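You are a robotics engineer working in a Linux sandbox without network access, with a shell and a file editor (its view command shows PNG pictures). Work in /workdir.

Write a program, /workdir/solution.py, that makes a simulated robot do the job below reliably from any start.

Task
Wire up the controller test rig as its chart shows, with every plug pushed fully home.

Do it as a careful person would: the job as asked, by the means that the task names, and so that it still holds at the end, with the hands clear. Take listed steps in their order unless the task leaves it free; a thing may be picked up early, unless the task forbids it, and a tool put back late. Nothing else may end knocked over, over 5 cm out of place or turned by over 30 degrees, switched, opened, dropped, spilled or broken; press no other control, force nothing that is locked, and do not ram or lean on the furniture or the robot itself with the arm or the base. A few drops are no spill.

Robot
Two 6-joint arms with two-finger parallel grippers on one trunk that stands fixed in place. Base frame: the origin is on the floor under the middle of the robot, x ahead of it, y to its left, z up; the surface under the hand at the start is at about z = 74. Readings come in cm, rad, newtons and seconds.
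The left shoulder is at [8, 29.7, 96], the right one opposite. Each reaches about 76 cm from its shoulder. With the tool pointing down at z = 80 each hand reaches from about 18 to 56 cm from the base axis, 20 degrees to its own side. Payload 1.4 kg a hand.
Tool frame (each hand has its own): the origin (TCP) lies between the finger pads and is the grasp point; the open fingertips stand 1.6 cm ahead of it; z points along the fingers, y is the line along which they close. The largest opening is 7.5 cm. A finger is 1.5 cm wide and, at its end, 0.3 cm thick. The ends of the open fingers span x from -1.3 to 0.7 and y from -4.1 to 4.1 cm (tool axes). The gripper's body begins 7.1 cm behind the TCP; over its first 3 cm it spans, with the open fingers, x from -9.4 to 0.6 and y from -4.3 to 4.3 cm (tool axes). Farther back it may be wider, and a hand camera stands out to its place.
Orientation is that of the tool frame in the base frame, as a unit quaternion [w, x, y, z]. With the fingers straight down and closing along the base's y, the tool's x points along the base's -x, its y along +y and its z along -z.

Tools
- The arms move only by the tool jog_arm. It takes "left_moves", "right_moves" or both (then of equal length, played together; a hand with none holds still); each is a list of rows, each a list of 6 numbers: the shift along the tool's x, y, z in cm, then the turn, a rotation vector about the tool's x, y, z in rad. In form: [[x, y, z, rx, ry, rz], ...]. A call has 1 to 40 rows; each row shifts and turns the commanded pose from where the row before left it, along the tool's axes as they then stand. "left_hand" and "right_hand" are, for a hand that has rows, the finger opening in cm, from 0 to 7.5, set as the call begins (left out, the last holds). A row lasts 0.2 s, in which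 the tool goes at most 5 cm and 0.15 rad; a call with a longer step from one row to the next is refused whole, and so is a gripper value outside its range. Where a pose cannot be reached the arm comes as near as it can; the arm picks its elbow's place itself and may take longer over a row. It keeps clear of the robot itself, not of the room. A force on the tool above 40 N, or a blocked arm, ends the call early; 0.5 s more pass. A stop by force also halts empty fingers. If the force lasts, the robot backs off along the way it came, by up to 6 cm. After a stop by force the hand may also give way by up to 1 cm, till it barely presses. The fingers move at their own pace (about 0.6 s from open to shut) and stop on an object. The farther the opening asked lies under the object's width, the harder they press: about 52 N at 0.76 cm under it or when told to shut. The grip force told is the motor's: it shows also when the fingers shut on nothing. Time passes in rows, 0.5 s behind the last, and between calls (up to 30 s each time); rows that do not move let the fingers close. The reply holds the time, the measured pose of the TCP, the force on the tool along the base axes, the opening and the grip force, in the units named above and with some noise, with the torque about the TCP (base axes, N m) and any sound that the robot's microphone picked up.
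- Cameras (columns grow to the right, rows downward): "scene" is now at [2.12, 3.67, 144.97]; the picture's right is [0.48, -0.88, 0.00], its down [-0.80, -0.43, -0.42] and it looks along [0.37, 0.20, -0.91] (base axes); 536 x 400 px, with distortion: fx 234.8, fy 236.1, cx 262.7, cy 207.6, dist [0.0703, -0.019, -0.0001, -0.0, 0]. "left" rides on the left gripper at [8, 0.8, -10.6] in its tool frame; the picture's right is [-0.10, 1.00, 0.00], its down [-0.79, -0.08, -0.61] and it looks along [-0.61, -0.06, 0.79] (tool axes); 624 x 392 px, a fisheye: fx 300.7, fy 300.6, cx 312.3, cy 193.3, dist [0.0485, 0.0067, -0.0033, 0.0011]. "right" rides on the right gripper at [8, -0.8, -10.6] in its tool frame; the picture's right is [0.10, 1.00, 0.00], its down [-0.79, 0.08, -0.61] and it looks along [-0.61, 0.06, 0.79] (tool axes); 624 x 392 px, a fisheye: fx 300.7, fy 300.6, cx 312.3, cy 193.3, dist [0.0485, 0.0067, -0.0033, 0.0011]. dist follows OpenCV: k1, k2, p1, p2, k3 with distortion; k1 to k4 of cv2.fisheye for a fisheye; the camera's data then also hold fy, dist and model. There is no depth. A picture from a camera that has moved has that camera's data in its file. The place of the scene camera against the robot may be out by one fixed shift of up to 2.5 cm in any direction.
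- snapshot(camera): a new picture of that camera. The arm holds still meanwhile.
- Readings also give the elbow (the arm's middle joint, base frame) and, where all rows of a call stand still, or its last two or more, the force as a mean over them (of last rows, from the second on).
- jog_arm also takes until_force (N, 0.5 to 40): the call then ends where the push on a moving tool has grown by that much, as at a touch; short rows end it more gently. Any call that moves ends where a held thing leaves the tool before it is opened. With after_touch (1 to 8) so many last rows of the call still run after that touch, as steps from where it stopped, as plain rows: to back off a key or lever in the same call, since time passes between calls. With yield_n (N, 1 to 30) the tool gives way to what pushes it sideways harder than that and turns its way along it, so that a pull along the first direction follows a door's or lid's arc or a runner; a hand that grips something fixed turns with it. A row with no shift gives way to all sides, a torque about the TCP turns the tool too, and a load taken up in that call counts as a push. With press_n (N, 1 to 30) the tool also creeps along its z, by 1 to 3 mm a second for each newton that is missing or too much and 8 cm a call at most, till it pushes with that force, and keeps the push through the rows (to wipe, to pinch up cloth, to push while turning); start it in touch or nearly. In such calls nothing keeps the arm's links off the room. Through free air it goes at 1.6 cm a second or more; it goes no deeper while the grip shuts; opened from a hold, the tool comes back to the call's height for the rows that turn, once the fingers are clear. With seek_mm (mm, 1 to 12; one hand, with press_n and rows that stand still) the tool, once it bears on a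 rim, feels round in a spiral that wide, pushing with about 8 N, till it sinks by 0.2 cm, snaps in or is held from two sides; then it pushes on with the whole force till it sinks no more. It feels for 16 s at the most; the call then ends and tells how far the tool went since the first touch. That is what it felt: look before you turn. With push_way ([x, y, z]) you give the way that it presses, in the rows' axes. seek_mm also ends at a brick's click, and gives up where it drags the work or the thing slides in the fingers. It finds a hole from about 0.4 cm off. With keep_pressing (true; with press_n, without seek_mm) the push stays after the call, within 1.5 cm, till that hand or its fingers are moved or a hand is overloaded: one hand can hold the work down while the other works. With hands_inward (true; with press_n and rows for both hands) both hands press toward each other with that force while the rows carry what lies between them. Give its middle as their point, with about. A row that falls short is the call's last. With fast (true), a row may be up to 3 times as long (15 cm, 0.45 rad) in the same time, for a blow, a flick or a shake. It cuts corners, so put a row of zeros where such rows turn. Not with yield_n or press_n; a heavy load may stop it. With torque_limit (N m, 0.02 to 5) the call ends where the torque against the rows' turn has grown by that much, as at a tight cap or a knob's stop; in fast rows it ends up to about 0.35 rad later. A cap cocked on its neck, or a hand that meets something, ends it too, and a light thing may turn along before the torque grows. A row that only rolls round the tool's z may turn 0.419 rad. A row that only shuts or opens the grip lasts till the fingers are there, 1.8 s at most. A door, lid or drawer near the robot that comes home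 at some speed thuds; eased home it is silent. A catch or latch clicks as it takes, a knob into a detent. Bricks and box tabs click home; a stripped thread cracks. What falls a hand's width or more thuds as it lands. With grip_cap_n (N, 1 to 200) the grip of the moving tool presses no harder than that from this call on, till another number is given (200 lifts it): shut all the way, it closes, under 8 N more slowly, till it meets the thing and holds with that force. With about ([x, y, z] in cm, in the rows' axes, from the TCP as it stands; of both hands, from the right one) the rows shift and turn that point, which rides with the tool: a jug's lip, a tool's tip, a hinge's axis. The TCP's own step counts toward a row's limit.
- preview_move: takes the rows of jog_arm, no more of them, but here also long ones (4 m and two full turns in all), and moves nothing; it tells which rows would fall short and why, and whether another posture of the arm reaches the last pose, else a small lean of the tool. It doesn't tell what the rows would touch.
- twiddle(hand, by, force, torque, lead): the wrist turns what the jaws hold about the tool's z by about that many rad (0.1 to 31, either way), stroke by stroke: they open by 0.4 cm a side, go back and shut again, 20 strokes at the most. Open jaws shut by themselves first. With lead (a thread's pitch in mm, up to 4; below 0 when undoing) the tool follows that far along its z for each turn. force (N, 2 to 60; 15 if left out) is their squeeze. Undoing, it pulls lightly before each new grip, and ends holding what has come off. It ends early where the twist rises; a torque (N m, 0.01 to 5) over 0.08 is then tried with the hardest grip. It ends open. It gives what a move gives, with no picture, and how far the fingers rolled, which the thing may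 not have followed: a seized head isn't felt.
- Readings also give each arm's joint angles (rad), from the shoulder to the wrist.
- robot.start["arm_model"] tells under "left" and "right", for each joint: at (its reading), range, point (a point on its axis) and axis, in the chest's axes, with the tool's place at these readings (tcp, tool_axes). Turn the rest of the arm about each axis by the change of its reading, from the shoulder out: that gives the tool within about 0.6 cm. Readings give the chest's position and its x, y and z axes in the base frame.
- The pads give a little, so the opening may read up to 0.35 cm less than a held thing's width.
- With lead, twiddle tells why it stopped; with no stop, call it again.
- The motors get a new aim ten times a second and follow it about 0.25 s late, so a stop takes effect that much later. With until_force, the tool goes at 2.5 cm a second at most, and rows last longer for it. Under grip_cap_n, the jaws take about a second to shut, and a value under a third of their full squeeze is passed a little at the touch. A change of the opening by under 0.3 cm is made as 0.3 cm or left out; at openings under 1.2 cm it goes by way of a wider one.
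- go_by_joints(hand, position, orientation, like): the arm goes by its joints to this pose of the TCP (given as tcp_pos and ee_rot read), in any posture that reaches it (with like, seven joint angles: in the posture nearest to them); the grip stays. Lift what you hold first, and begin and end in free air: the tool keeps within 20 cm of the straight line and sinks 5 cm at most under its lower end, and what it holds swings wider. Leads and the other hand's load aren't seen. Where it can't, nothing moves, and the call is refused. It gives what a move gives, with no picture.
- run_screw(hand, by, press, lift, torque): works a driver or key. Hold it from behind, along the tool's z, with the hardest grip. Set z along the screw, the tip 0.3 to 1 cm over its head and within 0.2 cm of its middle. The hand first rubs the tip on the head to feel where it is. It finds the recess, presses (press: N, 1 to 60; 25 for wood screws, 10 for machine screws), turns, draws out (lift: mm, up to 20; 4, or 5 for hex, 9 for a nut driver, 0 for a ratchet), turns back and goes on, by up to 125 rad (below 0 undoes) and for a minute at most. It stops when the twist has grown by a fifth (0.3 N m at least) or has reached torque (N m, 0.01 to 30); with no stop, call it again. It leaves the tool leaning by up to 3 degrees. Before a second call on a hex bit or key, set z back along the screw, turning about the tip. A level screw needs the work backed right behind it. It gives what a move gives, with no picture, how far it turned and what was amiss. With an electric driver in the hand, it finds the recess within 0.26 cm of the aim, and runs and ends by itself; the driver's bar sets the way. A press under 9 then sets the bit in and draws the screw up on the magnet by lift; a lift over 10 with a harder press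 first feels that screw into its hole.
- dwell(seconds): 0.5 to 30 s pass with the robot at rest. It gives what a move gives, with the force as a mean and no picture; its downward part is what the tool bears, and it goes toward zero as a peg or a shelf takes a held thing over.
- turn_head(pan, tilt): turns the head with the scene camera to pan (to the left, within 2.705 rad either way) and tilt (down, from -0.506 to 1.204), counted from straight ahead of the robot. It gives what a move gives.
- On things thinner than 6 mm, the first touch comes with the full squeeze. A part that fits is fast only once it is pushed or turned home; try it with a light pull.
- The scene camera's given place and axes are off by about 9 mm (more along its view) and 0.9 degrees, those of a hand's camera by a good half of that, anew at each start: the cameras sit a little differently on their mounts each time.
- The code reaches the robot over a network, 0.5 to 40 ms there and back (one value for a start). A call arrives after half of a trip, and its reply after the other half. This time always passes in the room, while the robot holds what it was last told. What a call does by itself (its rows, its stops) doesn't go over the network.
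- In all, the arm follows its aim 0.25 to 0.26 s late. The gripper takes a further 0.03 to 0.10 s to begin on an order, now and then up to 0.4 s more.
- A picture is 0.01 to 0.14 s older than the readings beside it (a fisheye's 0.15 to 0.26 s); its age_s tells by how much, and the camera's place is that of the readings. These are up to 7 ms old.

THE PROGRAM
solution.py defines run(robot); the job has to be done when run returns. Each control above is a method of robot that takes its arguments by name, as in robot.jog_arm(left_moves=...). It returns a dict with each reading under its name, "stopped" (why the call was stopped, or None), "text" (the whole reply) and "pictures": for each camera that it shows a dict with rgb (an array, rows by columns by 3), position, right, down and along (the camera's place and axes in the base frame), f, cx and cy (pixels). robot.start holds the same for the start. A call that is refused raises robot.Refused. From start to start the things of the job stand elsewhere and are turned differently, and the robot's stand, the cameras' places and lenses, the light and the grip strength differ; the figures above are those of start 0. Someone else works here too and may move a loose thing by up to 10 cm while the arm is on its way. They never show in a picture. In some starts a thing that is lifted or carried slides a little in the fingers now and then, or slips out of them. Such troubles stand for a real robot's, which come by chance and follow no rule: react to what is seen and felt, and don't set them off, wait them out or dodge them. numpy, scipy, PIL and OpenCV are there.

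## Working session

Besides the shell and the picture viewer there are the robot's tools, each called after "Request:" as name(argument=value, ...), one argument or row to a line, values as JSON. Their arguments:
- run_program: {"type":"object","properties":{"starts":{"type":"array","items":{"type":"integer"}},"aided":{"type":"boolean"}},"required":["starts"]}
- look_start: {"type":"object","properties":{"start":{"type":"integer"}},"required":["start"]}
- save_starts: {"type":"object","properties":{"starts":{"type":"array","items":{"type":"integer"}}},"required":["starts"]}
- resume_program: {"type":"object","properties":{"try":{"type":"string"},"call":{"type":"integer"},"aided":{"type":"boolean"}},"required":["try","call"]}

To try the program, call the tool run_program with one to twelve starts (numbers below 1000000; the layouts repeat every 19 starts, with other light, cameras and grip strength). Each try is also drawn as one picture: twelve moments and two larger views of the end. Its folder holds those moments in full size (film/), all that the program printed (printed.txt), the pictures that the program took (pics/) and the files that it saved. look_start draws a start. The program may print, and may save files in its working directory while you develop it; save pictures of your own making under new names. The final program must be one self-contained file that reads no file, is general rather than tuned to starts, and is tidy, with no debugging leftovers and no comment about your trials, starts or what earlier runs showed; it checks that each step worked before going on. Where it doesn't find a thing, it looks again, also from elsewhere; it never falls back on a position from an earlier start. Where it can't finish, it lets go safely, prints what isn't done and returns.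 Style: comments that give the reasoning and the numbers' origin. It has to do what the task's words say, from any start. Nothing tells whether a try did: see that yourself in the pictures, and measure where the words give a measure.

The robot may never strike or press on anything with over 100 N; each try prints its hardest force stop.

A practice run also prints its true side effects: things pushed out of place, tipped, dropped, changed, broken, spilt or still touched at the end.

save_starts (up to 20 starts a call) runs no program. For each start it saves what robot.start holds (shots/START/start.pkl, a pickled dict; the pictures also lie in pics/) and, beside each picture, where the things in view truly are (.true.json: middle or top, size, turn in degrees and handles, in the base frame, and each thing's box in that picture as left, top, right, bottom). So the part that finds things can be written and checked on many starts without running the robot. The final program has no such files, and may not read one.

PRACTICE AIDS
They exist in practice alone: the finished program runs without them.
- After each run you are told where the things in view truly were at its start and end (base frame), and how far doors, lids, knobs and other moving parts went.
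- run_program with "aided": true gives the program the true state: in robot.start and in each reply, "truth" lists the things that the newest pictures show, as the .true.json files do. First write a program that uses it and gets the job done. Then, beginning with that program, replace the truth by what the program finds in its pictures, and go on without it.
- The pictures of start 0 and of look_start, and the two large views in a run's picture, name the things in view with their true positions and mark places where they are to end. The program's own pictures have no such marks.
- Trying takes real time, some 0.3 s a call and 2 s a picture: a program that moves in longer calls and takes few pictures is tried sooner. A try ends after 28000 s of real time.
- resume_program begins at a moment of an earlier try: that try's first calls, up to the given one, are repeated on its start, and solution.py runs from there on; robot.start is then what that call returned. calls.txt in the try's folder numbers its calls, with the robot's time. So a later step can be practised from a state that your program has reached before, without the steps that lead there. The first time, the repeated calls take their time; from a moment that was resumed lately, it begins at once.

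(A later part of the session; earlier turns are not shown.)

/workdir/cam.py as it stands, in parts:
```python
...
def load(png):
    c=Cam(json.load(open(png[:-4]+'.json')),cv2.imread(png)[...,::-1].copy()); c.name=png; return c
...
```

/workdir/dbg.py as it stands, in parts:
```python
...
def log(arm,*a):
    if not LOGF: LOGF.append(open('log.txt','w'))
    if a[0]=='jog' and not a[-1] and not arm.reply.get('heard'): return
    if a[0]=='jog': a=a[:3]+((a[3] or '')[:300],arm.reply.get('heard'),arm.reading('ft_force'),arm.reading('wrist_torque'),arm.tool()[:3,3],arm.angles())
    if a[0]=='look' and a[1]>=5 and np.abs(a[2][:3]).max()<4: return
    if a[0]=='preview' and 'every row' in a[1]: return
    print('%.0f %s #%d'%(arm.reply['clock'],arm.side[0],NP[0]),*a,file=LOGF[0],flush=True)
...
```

View /workdir/v/a.png

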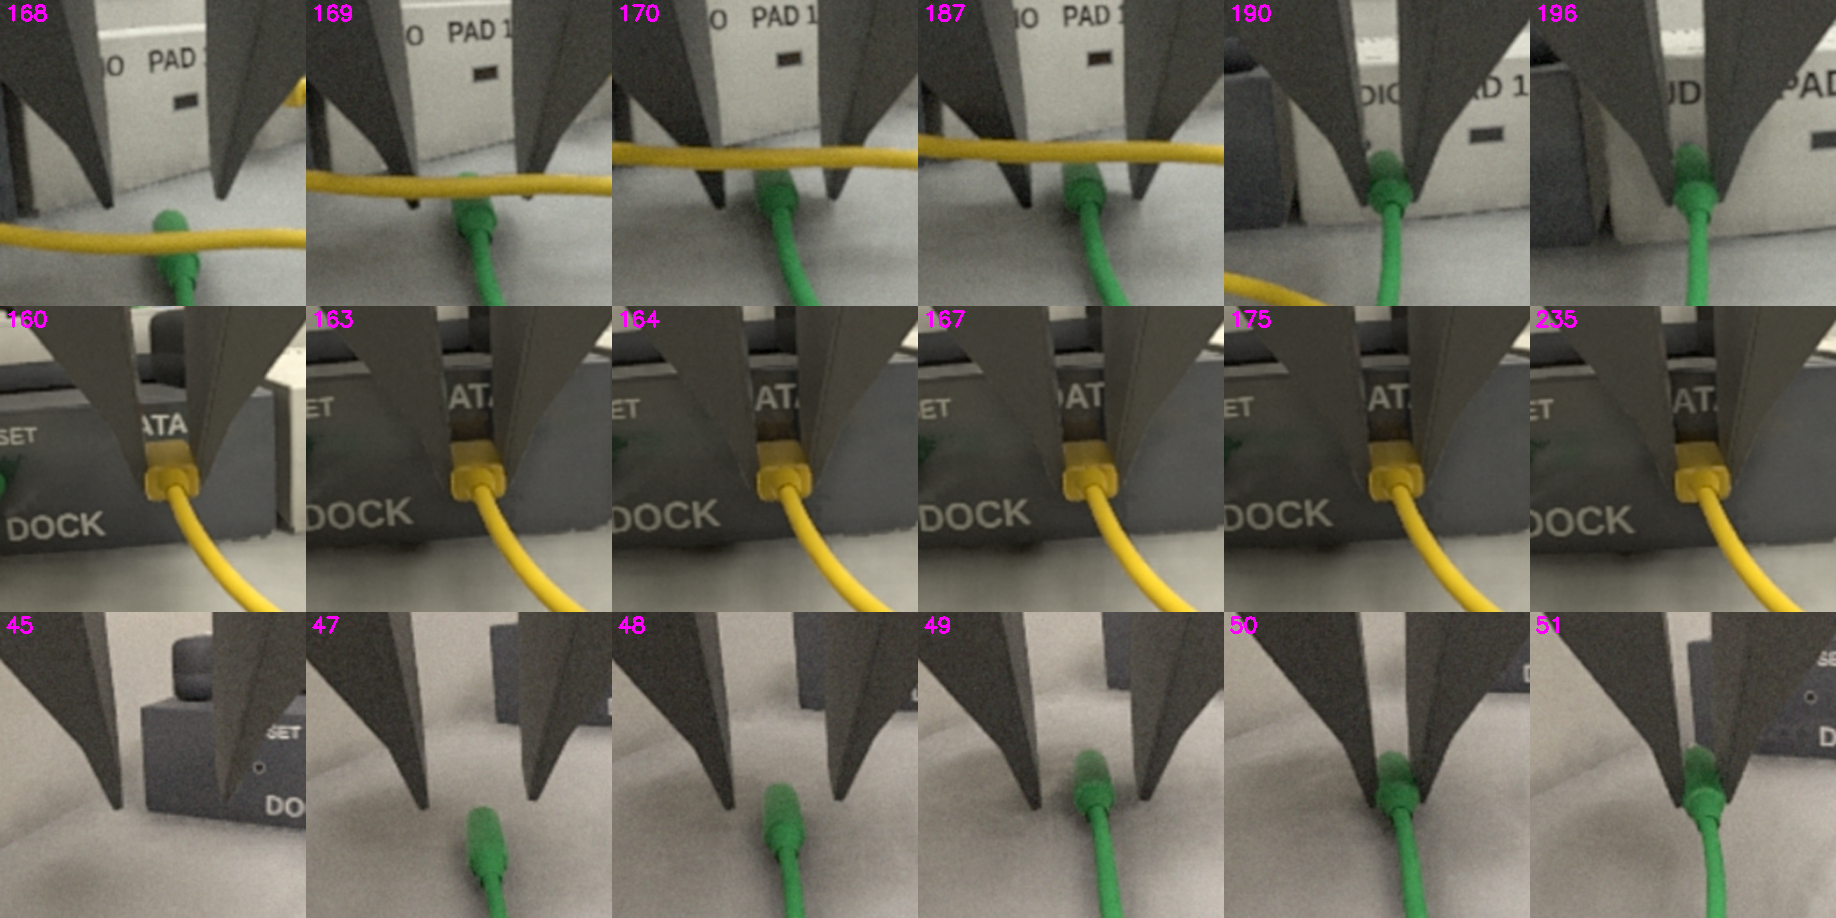

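```bash
cd /workdir && cat > t18.py <<'EOF'
import glob,re,sys
import numpy as np
for f in sorted(glob.glob('runs/0%s*/log.txt'%sys.argv[2])):
    seq=[]
    for l in open(f):
        m=re.search(r' push ([\d.]+) (.*?)\[(.*?)\] trim',l)
        if m: v=[float(x) for x in m[3].split()];seq.append('%s:%.2f(%+.2f%+.2f)'%(m[1],*v))
        if ' RESULT ' in l:
            if sys.argv[1] in l: print(f[5:-8],'OK ' if 'snap' in l else 'no ',' '.join(seq[:5]))
            seq=[]
EOF
python t18.py DATA '2[01]'; python - <<'EOF'
import json,glob
T=json.load(open(glob.glob('/workdir/shots/0/pics/*scene.true.json')[0]));T=T if isinstance(T,list) else T.get('things',T)
print([t['name'] for t in T])
EOF
```

```text
020_start0 OK  2.5:0.14(+0.05+0.02) 3:0.16(+0.03-0.00) 7:0.30(-0.02+0.00) 12:0.35(-0.04-0.00) 16:0.42(-0.05+0.02)
020_start16 OK  2.5:0.15(-0.00+0.01) 3:0.34(-0.01+0.03) 7:0.36(-0.02+0.01) 12:0.63(-0.03+0.04)
020_start3 OK  2.5:0.15(+0.03+0.01) 3:0.21(+0.02+0.01) 7:0.27(-0.00+0.00) 12:0.34(-0.02+0.00) 16:0.67(-0.03+0.03)
020_start4 OK  2.5:0.12(+0.04+0.01) 3:0.14(+0.02+0.01) 7:0.32(-0.04+0.01) 12:0.41(-0.05+0.01) 16:0.70(-0.05+0.03)
020_start5 OK  2.5:0.23(-0.01+0.01) 3:0.41(-0.07+0.02) 7:0.44(-0.08+0.01) 12:0.77(-0.07+0.01)
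020_start7 OK  2.5:0.07(+0.03+0.03) 3:0.10(+0.02+0.02) 7:0.14(+0.00+0.02) 12:0.26(-0.03+0.01) 16:0.36(-0.05+0.02)
021_start19 OK  2.5:0.16(-0.05+0.04) 3:0.32(-0.02+0.05) 7:0.37(-0.03+0.03) 12:0.67(-0.02+0.03)
021_start24 OK  2.5:0.05(-0.00+0.03) 3:0.10(-0.00+0.03) 7:0.11(-0.01+0.03) 12:0.24(-0.05+0.03) 16:0.31(-0.05+0.04)
021_start26 OK  2.5:-0.01(-0.01+0.06) 3:0.03(-0.01+0.08) 7:0.14(-0.01+0.07) 12:0.21(-0.04+0.09) 16:0.58(-0.05+0.09)
021_start29 no  2.5:0.10(-0.02-0.02) 3:0.06(+0.13+0.03) 7:0.06(+0.12-0.02) 12:0.06(+0.10-0.02)
021_start29 no  2.5:0.07(+0.07-0.14) 3:-0.02(-0.06+0.03) 7:0.11(-0.04-0.01) 12:0.13(-0.06+0.01)
021_start29 no  2.5:0.09(-0.03+0.01) 3:0.08(-0.02+0.15) 7:0.11(-0.05-0.00) 12:0.12(-0.05+0.03)
021_start29 no  2.5:0.07(+0.06-0.13) 3:0.07(+0.10-0.14) 7:0.08(+0.10-0.12) 12:0.08(+0.10-0.12)
021_start29 no  2.5:0.06(-0.00+0.00) 3:0.13(-0.00-0.00) 7:0.14(-0.01+0.02) 12:0.17(-0.03-0.01)
021_start29 no  2.5:0.01(+0.05-0.18) 3:-0.12(-0.02+0.03) 7:0.04(-0.01+0.02) 12:0.09(-0.06-0.03)
021_start29 no  2.5:0.02(+0.01+0.01) 3:-0.15(-0.06+0.07) 7:-0.14(-0.01+0.05) 12:-0.12(+0.00+0.06)
021_start29 OK  2.5:0.06(-0.03-0.06) 3:0.07(-0.04+0.01) 7:0.09(-0.06-0.02) 12:0.44(-0.13-0.00) 16:0.62(-0.13-0.04)
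021_start30 OK  2.5:0.12(+0.02+0.02) 3:0.12(+0.01+0.02) 7:0.19(-0.02+0.02) 12:0.29(-0.05+0.02) 16:0.40(-0.07+0.03)
021_start35 OK  2.5:0.16(+0.08-0.20) 3:0.10(-0.08-0.01) 7:0.24(-0.04-0.00) 12:0.33(-0.06-0.00) 16:0.43(-0.09-0.01)
['green lead', 'green audio plug', 'green audio plug', 'yellow lead', 'yellow slim data plug', 'yellow wide data plug', 'red lead', 'red barrel plug', 'red barrel plug', 'blue lead', 'blue video plug', 'blue video plug', 'door lever', 'stick module carton', 'battery carton', 'spares box left side']
```

View /workdir/runs/021_start29/film.png

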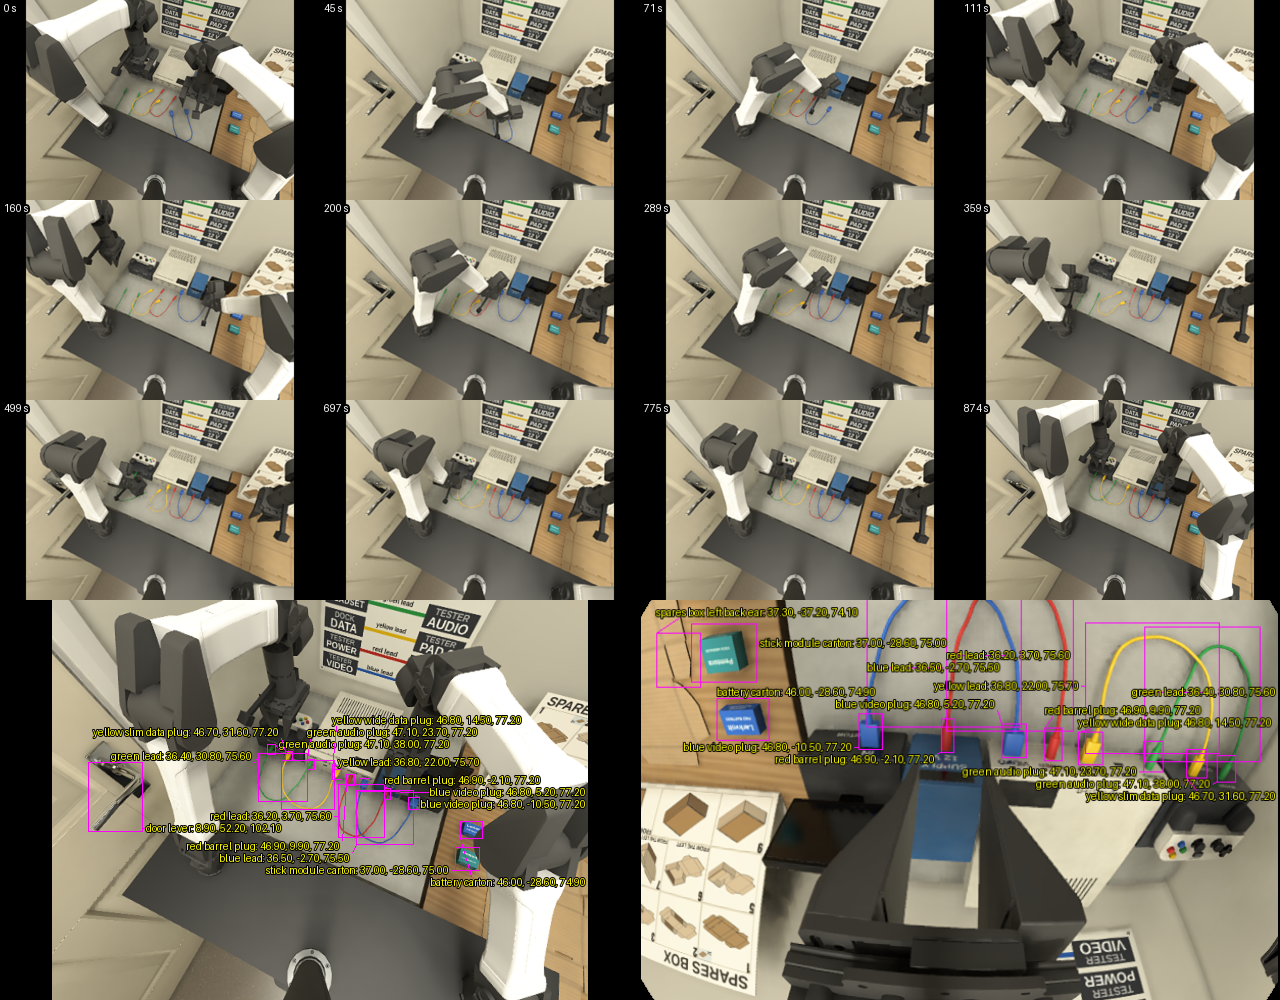

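```bash
cd /workdir && wc -l src/*.py && cat build.sh && cat src/p1_view.py
```

```text
  294 src/p1_view.py
  244 src/p2_shape.py
  263 src/p3_arm.py
  133 src/p4_room.py
  139 src/p4b_lead.py
  498 src/p5_job.py
 1571 total
#!/bin/bash
cd /workdir
if [ "$1" = final ]; then cat src/p*.py | grep -v '#DBG' > solution.py; else cat src/p*.py dbg.py $1 > solution.py; fi
python -c "import ast;ast.parse(open('/workdir/solution.py').read())" && wc -l solution.py
import contextlib
import copy
import functools

import cv2
import numpy as np
from scipy.ndimage import gaussian_filter1d, map_coordinates
from scipy.optimize import least_squares
from scipy.spatial import ConvexHull
from scipy.spatial.transform import Rotation


# ---------------------------------------------------------------- geometry

def turn(vector):
    return Rotation.from_rotvec(vector).as_matrix()


def pose(position=(0, 0, 0), axes=np.eye(3)):
    matrix = np.eye(4)
    matrix[:3, :3], matrix[:3, 3] = axes, position
    return matrix


def place(matrix, points):
    return np.asarray(points, float) @ matrix[:3, :3].T + matrix[:3, 3]


def nudged(matrix, step):
    """The pose shifted by step[:3] and turned about its own origin by step[3:]."""
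    return pose(matrix[:3, 3] + step[:3], turn(step[3:]) @ matrix[:3, :3])


def difference(target, origin):
    """The step that nudges origin onto target."""
    spin = Rotation.from_matrix(target[:3, :3] @ origin[:3, :3].T).as_rotvec()
    return np.r_[target[:3, 3] - origin[:3, 3], spin]


def heading(yaw):
    return turn([0, 0, yaw])


def yaw_of(matrix):
    return np.arctan2(matrix[1, 0], matrix[0, 0])


def hand_axes(lean, yaw=0.0):
    """Fingers down, then leant forward (degrees) and swung about the vertical (rad)."""
    return heading(yaw) @ turn([0, -np.radians(lean), 0]) @ np.diag([-1.0, 1.0, -1.0])


inverse = np.linalg.inv
COLOURS = ("green", "yellow", "red", "blue")


class Picture:
    """A camera's picture with its lens; pose is where the camera is taken to be.

    mat is the colour in which this camera shows the grey mat: its cast, which is taken out.
    """

    def __init__(self, data, mat=(110, 110, 110)):
        self.level = float(np.mean(mat))
        self.rgb = np.ascontiguousarray(data["rgb"] * (self.level / np.array(mat)), np.float32)
        self.grey = cv2.cvtColor(self.rgb, cv2.COLOR_RGB2GRAY)
        axes = np.array([data["right"], data["down"], data["along"]], float).T
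        self.read = pose(data["position"], Rotation.from_matrix(axes).as_matrix())
        self.pose = self.read.copy()
        self.focal = np.array([data["f"], data.get("fy", data["f"])])
        self.centre = np.array([data["cx"], data["cy"]])
        self.dist = np.r_[data.get("dist", []), np.zeros(5)]
        self.fisheye = data.get("model") == "fisheye"

    def pixels(self, points, camera=None):
        camera = self.pose if camera is None else camera
        q = (np.asarray(points, float) - camera[:3, 3]) @ camera[:3, :3]
        k = self.dist
        if self.fisheye:
            r = np.hypot(q[..., 0], q[..., 1]) + 1e-9
            t = np.arctan2(r, q[..., 2])
            gain = t * np.polyval([k[3], k[2], k[1], k[0], 1], t * t) / r
        else:
            depth = np.maximum(q[..., 2], 1e-3)
            r2 = np.minimum((q[..., 0] ** 2 + q[..., 1] ** 2) / depth ** 2, 3.0)
            gain = np.polyval([k[4], k[1], k[0], 1], r2) / depth
        return q[..., :2] * gain[..., None] * self.focal + self.centre

    def tint(self, colour):
        """How strongly each pixel shows a lead's colour; grey things give about 0."""
        r, g, b = np.moveaxis(self.rgb, -1, 0)
        return {"green": g - np.maximum(r, b), "yellow": np.minimum(r, g) - b,
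                "red": r - np.maximum(g, b), "blue": b - np.maximum(r, g)}[colour]

    def leads(self):
        """For each colour, how surely (0..1) a pixel belongs to that lead, in light or shade.

        Against the brightness, greys have a tint under 0.1 and the leads one over 0.3,
        or 0.17 where a plug's top mirrors the room.
        """
        brightness = self.rgb.max(2) + .15 * self.level
        return {colour: np.clip((self.tint(colour) / brightness - .1) / .2, 0, 1) for colour in COLOURS}

    def holds(self, uv, margin=2):
        size = np.array(self.grey.shape[::-1]) - 1
        return np.all((uv > margin) & (uv < size - margin), axis=-1)

    def sample(self, image, points, camera=None):
        uv = self.pixels(points, camera).astype(np.float32)
        return cv2.remap(image, uv[..., 0], uv[..., 1], cv2.INTER_CUBIC)


# ---------------------------------------------------------------- the rig's front
# The four devices stand in a row with their fronts in one plane. The rig frame
# has its origin in the mouth of PAD 2, x into the devices, y to the left, z up.
# The sizes (cm) are those of the equipment, taken from rectified close-ups;
# where the rig stands is found anew in every picture.

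MAT = -3.2
# left edge, right edge, top edge, grey value
FRONTS = [(29.85, 12.35, 2.75, 45), (11.8, -11.8, 2.9, 140),
          (-12.65, -20.5, 6.3, 60), (-21.2, -32.9, 2.7, 42)]
# y, and the width and height of the mouth (equal: it is round)
SOCKETS = {"HEADSET": (23.5, .42, .42), "DATA": (17.2, .92, .34),
           "AUDIO": (9.2, .42, .42), "PAD 1": (4.6, 1.29, .54), "PAD 2": (0.0, 1.29, .54),
           "POWER": (-4.6, .62, .62), "VIDEO": (-9.2, 1.49, .54),
           "12 V": (-16.56, .62, .62), "IN": (-24.95, 1.49, .54)}
# text, y, z, width, height
LABELS = [("HEADSET", 23.47, 1.81, 4.10, .61), ("DATA", 17.18, 1.82, 2.78, .80),
          ("DOCK", 21.16, -1.85, 3.81, .96), ("AUDIO", 9.22, 1.82, 3.45, .78),
          ("PAD", 5.15, 1.81, 2.41, .87), ("PAD", .55, 1.81, 2.41, .87),
          ("2", -1.39, 1.82, .66, .87), ("POWER", -4.57, 1.81, 3.50, .66),
          ("VIDEO", -9.14, 1.82, 3.50, .79), ("SUPPLY", -16.58, 3.31, 4.62, .87),
          ("12", -15.95, 1.83, 1.35, .97), ("V", -17.49, 1.81, .87, 1.02),
          ("IN", -24.92, 1.82, 1.23, 1.05), ("MONITOR", -27.12, -1.85, 4.95, .80)]
DISPLAY = (-16.58, 4.99, 5.99, 1.56)
RES = 20            # px per cm of the drawing: what a hand camera resolves from 15 cm
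TOP_LEFT = (36.0, 11.0)
PLANE_Y, PLANE_Z = np.meshgrid(TOP_LEFT[0] - np.arange(76 * RES) / RES,
                               TOP_LEFT[1] - np.arange(19 * RES) / RES)
PLANE = np.stack([np.zeros_like(PLANE_Y), PLANE_Y, PLANE_Z], axis=-1)


def lettering(word):
    """The ink (0..1) of a word in bold capitals, cut to its outline."""
    ink = np.zeros((160, 110 * len(word) + 60), np.uint8)
    cv2.putText(ink, word, (20, 120), cv2.FONT_HERSHEY_SIMPLEX, 4, 255, 16, cv2.LINE_AA)
    left, top, width, height = cv2.boundingRect(ink)
    return ink[top:top + height, left:left + width].astype(np.float32) / 255


def draw_front():
    """A grey drawing of the fronts, and the boxes (y, z, width, height) of its landmarks."""
    def cover(y, z, width, height):
        dy, dz = abs(PLANE_Y - y) - width / 2, abs(PLANE_Z - z) - height / 2
        outside = np.hypot(PLANE_Y - y, PLANE_Z - z) - width / 2 if width == height else np.maximum(dy, dz)
        return np.clip(0.5 - outside * RES, 0, 1)

    def paint(share, grey):
        drawing[:] += share * (grey - drawing)

    drawing = np.full(PLANE_Y.shape, 90, np.float32)
    marks = []
    for left, right, top, grey in FRONTS:
        paint(cover((left + right) / 2, (top + MAT) / 2, left - right, top - MAT), grey)
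    light = drawing > 100
    for y, width, height in SOCKETS.values():
        paint(cover(y, 0, width + .16, height + .16), 110)
        paint(cover(y, 0, width, height), 28)
        marks.append((y, 0, width + .7, height + .7))
    for text, y, z, width, height in LABELS:
        ink = cv2.GaussianBlur(np.pad(lettering(text), 10), (0, 0), 2)
        rows, columns = np.array(ink.shape) - 20
        u = (y - PLANE_Y) / width * columns + columns / 2 + 9.5
        v = (z - PLANE_Z) / height * rows + rows / 2 + 9.5
        paint(cv2.remap(ink, u.astype(np.float32), v.astype(np.float32), cv2.INTER_LINEAR),
              np.where(light, 28, 170))
        marks.append((y, z, width + .4, height + .5))
    paint(cover(*DISPLAY), 18)
    y, z, width, height = DISPLAY
    marks += [(y + side * (width / 2 - .3), z, 1.4, height + .5) for side in (1, -1)]
    return drawing, marks


def window(box, grow=0):
    """The part of the drawing that a box covers, grown by some pixels."""
    y, z, width, height = box
    u, v = round((TOP_LEFT[0] - y) * RES), round((TOP_LEFT[1] - z) * RES)
    du, dv = round(width * RES / 2) + grow, round(height * RES / 2) + grow
    return slice(v - dv, v + dv + 1), slice(u - du, u + du + 1)


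DRAWING, MARKS = draw_front()


def summit(before, at, after):
    """Where a parabola through three neighbouring values peaks."""
    return (before - after) / (2 * np.minimum(before - 2 * at + after, -1e-9))


def match_marks(picture, reach):
    """For each landmark in view: its correlation at all shifts up to reach (px)."""
    maps = {}
    for box in MARKS:
        if picture.holds(picture.pixels(PLANE[window(box)][[0, -1], [0, -1]])).all():
            # The drawing is blurred as much as the camera's 0.8 px blur this spot of the front.
            uv = picture.pixels([0, *box[:2]] + np.diag([0, 1.0, 1.0]))
            blur = np.clip(.8 * RES / np.linalg.norm(uv[1:] - uv[0], axis=1), .7, 6)
            drawn = cv2.GaussianBlur(DRAWING[window(box, 12)], (0, 0), blur[0], sigmaY=blur[1])[12:-12, 12:-12]
            seen = picture.sample(picture.grey, PLANE[window(box, reach)])
            maps[box] = cv2.matchTemplate(seen, drawn, cv2.TM_CCOEFF_NORMED)
    return maps


def peak_shift(scores):
    """The best shift (y, z in cm) in a correlation map and its score, 0 if on the rim."""
    v, u = np.unravel_index(scores.argmax(), scores.shape)
    reach = len(scores) // 2
    if max(abs(u - reach), abs(v - reach)) == reach:
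        return np.zeros(2), 0.0
    shift = reach - np.array([u + summit(*scores[v, u - 1:u + 2]), v + summit(*scores[v - 1:v + 2, u])])
    return shift / RES, scores[v, u]


def locate(picture, slack):
    """Refine picture.pose from the landmarks on the fronts; returns how many agree.

    slack is how far (cm, rad) the given pose may be out.
    """
    prior = picture.pose.copy()
    weights = 1 / np.repeat(slack, 3)
    # All landmarks vote for one shift first, since alike sockets repeat every 4.6 cm.
    maps = match_marks(picture, int(min(4, 3 * slack[0] + 90 * slack[1]) * RES))
    if len(maps) < 3:
        return 0
    votes = sum(np.maximum(cv2.dilate(m, np.ones((7, 7))), 0) ** 3 for m in maps.values())
    picture.pose[1:3, 3] -= peak_shift(cv2.GaussianBlur(votes, (0, 0), 2))[0]
    step = difference(picture.pose, prior)
    for reach, least, spread in ((20, .7, 1.5), (14, .65, 1.0), (7, .65, .3), (4, .7, .15)):
        points, seen, trust = [], [], []
        for box, scores in match_marks(picture, reach).items():
            shift, score = peak_shift(scores)
            if score > least:
                points.append([0, box[0], box[1]])
                seen.append(picture.pixels(np.r_[0, box[:2] + shift]))
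                # A half hidden landmark correlates worse and its peak is less sure.
                trust.append(min(1.0, .1 / (1 - score + 1e-6)))
        if len(points) < 3:
            picture.pose = prior
            return 0
        trust = np.array(trust)[:, None] / spread

        def misses(x):
            return picture.pixels(points, nudged(prior, x)) - seen

        for _ in range(3):
            soft = trust / np.sqrt(1 + ((misses(step) * trust) ** 2).sum(1, keepdims=True) / 4)
            step = least_squares(lambda x: np.r_[(misses(x) * soft).ravel(), x * weights], step, method="lm").x
        picture.pose = nudged(prior, step)
    return int((np.linalg.norm(misses(step), axis=1) < .6).sum())


def search_front(picture):
    """Locate a picture with no idea where the rig stands; returns how many landmarks agree.

    The tester's white front with its five sockets is looked for on upright planes
    at all distances, a little turned and tilted, since the wrist may be out by 6 degrees.
    """
    coarse = 5
    box = window((0, .4, 22.6, 4.4))
    template = cv2.GaussianBlur(DRAWING, (0, 0), 4)[box][::RES // coarse, ::RES // coarse]
    y, z = np.meshgrid(np.arange(50, -50, -1 / coarse), np.arange(9, -9, -1 / coarse))
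    plane = np.stack([0 * y, y, z], axis=-1)
    # A faint checker keeps blank areas, whose correlation is 0 / 0, from winning.
    checker = (np.indices(y.shape).sum(0) % 2 * 4).astype(np.float32)
    eye = picture.read[:3, 3]
    trials = []
    for distance in np.geomspace(18, 50, 24):
        for yaw in np.radians([-16, -8, 0, 8, 16]):
            for roll in np.radians([-5, -2.5, 0, 2.5, 5]):
                frame = pose([*eye[:2], 77], heading(yaw) @ turn([roll, 0, 0])) @ pose([distance, 0, 0])
                seen = picture.sample(picture.grey, plane, inverse(frame) @ picture.read)
                seen = cv2.GaussianBlur(seen, (0, 0), .8) + checker
                scores = cv2.matchTemplate(seen, template, cv2.TM_CCOEFF_NORMED)
                _, score, _, (u, v) = cv2.minMaxLoc(scores)
                trials.append((score, frame @ pose(plane[v, u] - PLANE[box][0, 0])))
    results = []
    for _, frame in sorted(trials, key=lambda trial: -trial[0])[:6]:
        picture.pose = inverse(frame) @ picture.read
        locate(picture, (5.0, .15))
        results.append((locate(picture, (5.0, .15)), picture.pose))
    count, picture.pose = max(results, key=lambda result: result[0])
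    return count
```

```bash
cd /workdir && cat src/p2_shape.py
```

```text
# ---------------------------------------------------------------- outlines

def section(x, width, height, radius):
    """Points round a rounded rectangle that stands across the x axis."""
    quarter = np.arange(24) // 6
    angle = (quarter + np.arange(24) % 6 / 5) * np.pi / 2
    y = np.where(quarter % 3 == 0, 1, -1) * (width / 2 - radius) + radius * np.cos(angle)
    z = np.where(quarter < 2, 1, -1) * (height / 2 - radius) + radius * np.sin(angle)
    return np.stack([np.full(24, x), y, z], axis=1)


def cone(x0, radius0, x1, radius1):
    return np.vstack([section(x, 2 * r, 2 * r, r) for x, r in ((x0, radius0), (x1, radius1))])


class Kind:
    """A kind of plug. Its frame: x along it, the origin on the shoulder behind the metal tip."""

    def __init__(self, colour, width, height, length, tip, relief=1.02):
        self.colour, self.width, self.height, self.length, self.tip = colour, width, height, length, tip
        radius = width / 2 if width == height else .23
        body = np.vstack([section(x, width, height, radius) for x in (0, -length)])
        end = -length - relief
        # Body and strain relief are measured; the cord hides the relief's end.
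        self.parts = [body, cone(-length, .41, end, .27)]
        self.covers = [cone(end + .1, .3, end - 1, .3)]

    def fit(self, picture, prior, slack, reaches, solids=()):
        """Fit this plug's outline; only edges with none of its colour beyond them count."""
        ground = np.clip(1.25 - 4 * cv2.blur(picture.leads[self.colour], (2, 2)), 0, 1)
        return fit_outline(picture, picture.tint(self.colour), ground,
                           (self.parts, self.covers, solids), prior, slack, reaches)


KINDS = {"audio": Kind("green", 1.05, 1.05, 2.7, 1.5, relief=1.22),
         "slim": Kind("yellow", 1.35, 1.0, 2.75, .7), "wide": Kind("yellow", 1.66, 1.11, 2.76, 1.0),
         "barrel": Kind("red", 1.17, 1.17, 2.7, 1.1), "video": Kind("blue", 2.07, 1.22, 2.76, 1.0)}


def outline(picture, where, parts, covers, solids=()):
    """Points along the silhouette of convex parts: on the thing, in the picture, and their normals.

    Points are left out where a cover lies before or behind them, or a solid before them.
    """
    hulls = []
    for vertices in parts + covers:
        uv = picture.pixels(place(where, vertices))
        order = cv2.convexHull(uv.astype(np.float32), returnPoints=False)[:, 0]
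        along = np.roll(uv[order], -1, 0) - uv[order]
        length = np.linalg.norm(along, axis=1) + 1e-9
        hulls.append((vertices[order], uv[order], along[:, ::-1] * [1, -1] / length[:, None], length))
    found = []
    for k, (vertices, uv, normals, length) in enumerate(hulls[:len(parts)]):
        run = np.r_[0, np.cumsum(length)]
        marks = np.arange(.5, run[-1], max(1.0, run[-1] / 120))
        edge = np.searchsorted(run, marks) - 1
        share = ((marks - run[edge]) / length[edge])[:, None]
        points = vertices[edge] * (1 - share) + np.roll(vertices, -1, 0)[edge] * share
        at = picture.pixels(place(where, points))
        free = picture.holds(at, 4)
        for _, corners, sides, _ in hulls[:k] + hulls[k + 1:]:
            free &= (((at + normals[edge])[:, None] - corners) * sides).sum(2).max(1) > 1.5
        rays = np.linspace(place(where, points), picture.pose[:3, 3], 80)[1:25]
        for solid in solids:
            faces = ConvexHull(solid).equations
            free &= (rays @ faces[:, :3].T + faces[:, 3]).max(2).min(0) > 0
        found.append((points[free], at[free], normals[edge][free]))
    return [np.concatenate(column) for column in zip(*found)]


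def find_edges(field, ground, at, normals, reach):
    """How far along each normal the field drops most toward the ground, and by how much."""
    offsets = np.arange(-reach - 3, reach + 3.01, .25)
    uv = at[:, None] + normals[:, None] * offsets[:, None]
    profile, beyond = (map_coordinates(image, [uv[..., 1], uv[..., 0]], order=1, mode="nearest")
                       for image in (field, ground))
    slope = -gaussian_filter1d(profile, 3.2, axis=1, order=1, mode="nearest")
    peaks = (slope[:, 12:-12] > slope[:, 11:-13]) & (slope[:, 12:-12] >= slope[:, 13:-11])
    drops = (profile[:, 3:-21] - profile[:, 21:-3]) * beyond[:, 24:] * peaks
    row, i = np.arange(len(at)), drops.argmax(1) + 12
    fine = np.clip(summit(slope[row, i - 1], slope[row, i], slope[row, i + 1]), -1, 1)
    return offsets[i] + .25 * fine, drops.max(1)


def fit_outline(picture, field, ground, shape, prior, slack, reaches):
    """Move a shape from prior till its silhouette lies on the edges of the field.

    slack says how far (cm, rad; in the shape's own axes) prior may be out: six
    numbers, or a matrix whose columns are such steps. Returns the pose and the
    share of the silhouette that has an edge within 0.8 px.
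    """
    basis = np.diag(slack) if np.ndim(slack) == 1 else slack
    state, share = np.zeros(6), 0.0

    def moved(x):
        step = basis @ x
        return prior @ pose(step[:3], turn(step[3:]))

    for reach in reaches:
        points, at, normals = outline(picture, moved(state), *shape)
        if len(points) < 15:
            return prior, 0.0
        offset, drop = find_edges(field, ground, at, normals, reach)
        good = drop > max(.09 * picture.level, .15 * np.percentile(drop, 80))
        if good.sum() < 10:
            return prior, 0.0

        def misses(x):
            return (((picture.pixels(place(moved(x), points)) - at) * normals).sum(1) - offset)[good]

        for _ in range(3):
            miss = misses(state)
            slopes = np.stack([(misses(state + 1e-3 * e) - miss) / 1e-3 for e in np.eye(6)], axis=1)
            # Neighbouring edge points share their errors, so each counts as if 1 px unsure.
            weight = 1 / (1 + (miss / (.08 * reach ** 2 + .25)) ** 2)
            normal = slopes.T @ (slopes * weight[:, None]) + np.eye(6)
            state = state - np.linalg.solve(normal, slopes.T @ (weight * miss) + state)
        share = (abs(misses(state)) < .8).sum() / len(points)
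    return moved(state), share


# The corner of the fingertips that is lowest when the hand leans forward (tool frame).
CORNER = np.array([.55, 0, 1.6])


def finger_parts(opening):
    """The last 2.6 cm of both wedge-shaped fingers in the tool frame, and their roots."""
    def level(side, z, near, far, thick_near, thick_far):
        return [(x, side * (opening / 2 + y), z)
                for x, y in ((near, 0), (far, 0), (near, thick_near), (far, thick_far))]

    tips = [level(s, 1.6, .55, -.58, .28, .28) + level(s, -1, .55, -2.66, .74, .6) for s in (1, -1)]
    roots = [level(s, -.9, .7, -2.66, .85, .7) + level(s, -4, .7, -6, 3, 3) for s in (1, -1)]
    return list(np.array(tips)), list(np.array(roots))


def find_mount(pictures, mount, opening):
    """Where the camera really sits on the hand, from the open fingertips in its pictures.

    The fingers stay put from picture to picture, so in the brightest of all they
    stand dark against a light ground. Returns the mount and how well it fits.
    """
    picture = copy.copy(pictures[0])
    picture.pose = mount
    dark = -np.max([p.rgb.max(2) for p in pictures], axis=0)
    fingers = finger_parts(opening)
    points, _, normals = outline(picture, pose(), *fingers)
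    shifts = np.mgrid[-1.6:1.7:.16, -1.3:1.4:.16, -1.6:1.7:.32].reshape(3, -1).T
    at = picture.pixels(points[::3] + shifts[:, None])
    soft = cv2.GaussianBlur(dark, (0, 0), 1.5)
    inner, outer = (map_coordinates(soft, (at + side * normals[::3]).T[::-1], order=1, mode="nearest")
                    for side in (-3, 3))
    start = shifts[np.clip(inner - outer, -60, 60).sum(0).argmax()]
    tool, share = fit_outline(picture, dark, np.ones_like(dark), fingers, pose(start),
                              [1, 1, 1, .005, .005, .005], (8, 5, 3, 2, 1.5))
    return inverse(tool) @ mount, share


# ---------------------------------------------------------------- plugs on the mat

TOP_RES = 8         # px per cm of the view from above
TOP_X, TOP_Y = np.meshgrid(-np.arange(34 * TOP_RES) / TOP_RES,
                           40 - np.arange(80 * TOP_RES) / TOP_RES, indexing="ij")
ABOVE = np.stack([TOP_X, TOP_Y, np.full(TOP_X.shape, MAT + .5)], axis=-1)


def plug_stencil(kind, yaw):
    """Weights that add up to 1 on a plug with its cord and clear mat around it."""
    ahead, left = -np.mgrid[-4 * TOP_RES:4 * TOP_RES + 1, -4 * TOP_RES:4 * TOP_RES + 1] / TOP_RES
    along = ahead * np.cos(yaw) + left * np.sin(yaw)
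    across = abs(left * np.cos(yaw) - ahead * np.sin(yaw))
    body = (abs(along) < 1.3) & (across < kind.width / 2 - .05)
    cord = (along < -1.6) & (along > -3.2) & (across < .2)
    sides = (abs(along) < 1.3) & (abs(across - kind.width / 2 - .6) < .3)
    ahead = (abs(along - 2.4) < .6) & (across < kind.width / 2)
    behind = (abs(along + 2.6) < .6) & (abs(across - .85) < .3)
    return sum(weight * area / area.sum() for weight, area in
               ((.8, body), (.2, cord), (-.35, sides), (-.25, ahead), (-.2, behind))).astype(np.float32)


def fit_lying(picture, kind, guess, reaches):
    """Fit a plug that lies on the mat; its height and tilt have little freedom."""
    prior = pose([*guess[:2, 3], MAT + kind.height / 2], heading(yaw_of(guess)))
    return kind.fit(picture, prior, [.7, .7, .02, .01, .015, .3], reaches)


def find_plugs(picture, colour):
    """The plugs of one colour on the mat, as (fit, name of kind, pose), best first."""
    shown = picture.sample(picture.leads[colour], ABOVE)
    names = [name for name, kind in KINDS.items() if kind.colour == colour]
    yaws = np.radians(np.arange(-180, 180, 12))
    scores = np.array([cv2.filter2D(shown, -1, plug_stencil(KINDS[names[0]], yaw),
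                                    borderType=cv2.BORDER_CONSTANT) for yaw in yaws])
    best = scores.max(0)
    found = []
    for _ in range(5):
        v, u = np.unravel_index(best.argmax(), best.shape)
        if best[v, u] < .5:
            break
        middle, yaw = ABOVE[v, u], yaws[scores[:, v, u].argmax()]
        best[np.linalg.norm(ABOVE - middle, axis=-1) < 1.6] = 0
        fits = []
        for name in names:
            for way in (yaw, yaw + np.pi):
                guess = pose(middle, heading(way)) @ pose([1.35, 0, 0])
                where, share = fit_lying(picture, KINDS[name], guess, (5, 3, 2, 1.5))
                # A stiff cord seldom lets a plug face away from the rig.
                fits.append((share - .1 * (way != yaw) - .15 * (where[0, 0] < -.3), name, where))
        found.append(max(fits, key=lambda fit: fit[0]))
    plugs = []
    for fit in sorted(found, key=lambda fit: -fit[0]):
        # A strain relief can pass for a small plug that faces backward, inside the real one.
        if fit[0] > .45 and all(axis_gap(fit[2], other[2]) > .8 for other in plugs):
            plugs.append(fit)
    return plugs


def axis_gap(first, second):
    """The least distance between two plugs' axes, from shoulder to strain relief."""
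    axis = np.linspace([0, 0, 0], [-3.7, 0, 0], 12)
    return np.linalg.norm(place(first, axis)[:, None] - place(second, axis), axis=2).min()


def fit_plugged(picture, kind, socket):
    """Fit a plug that sits in a socket, at whatever depth it shows best."""
    fits = [kind.fit(picture, pose([x, SOCKETS[socket][0], 0]), [.4, .06, .02, .01, .01, .04], (4, 3, 2, 1.5))
            for x in (0, -.5, -1)]
    return max(fits, key=lambda fit: fit[1])


def fit_near(picture, kind, where, slack, opening, reaches):
    """Fit a plug near or between the fingers, at the distance that a view from above gave.

    One camera can't tell a shift along its line of sight. A leant hand's camera grazes
    the mat, so 1 mm of error in its height would make 3 mm in distance; the plug's
    height is left free instead. slack is for: sideways, upward, roll, pitch, yaw.
    """
    rise = np.cross(place(inverse(where), picture.pose[:3, 3]), [0, 1, 0]) * [.3, 0, 1]
    basis = np.diag([0, *slack])
    basis[:3, 2] = slack[1] * rise / np.linalg.norm(rise)
    fingers = [place(picture.tool, part) for part in finger_parts(opening)[0]]
    return kind.fit(picture, where, basis, reaches, fingers)
```

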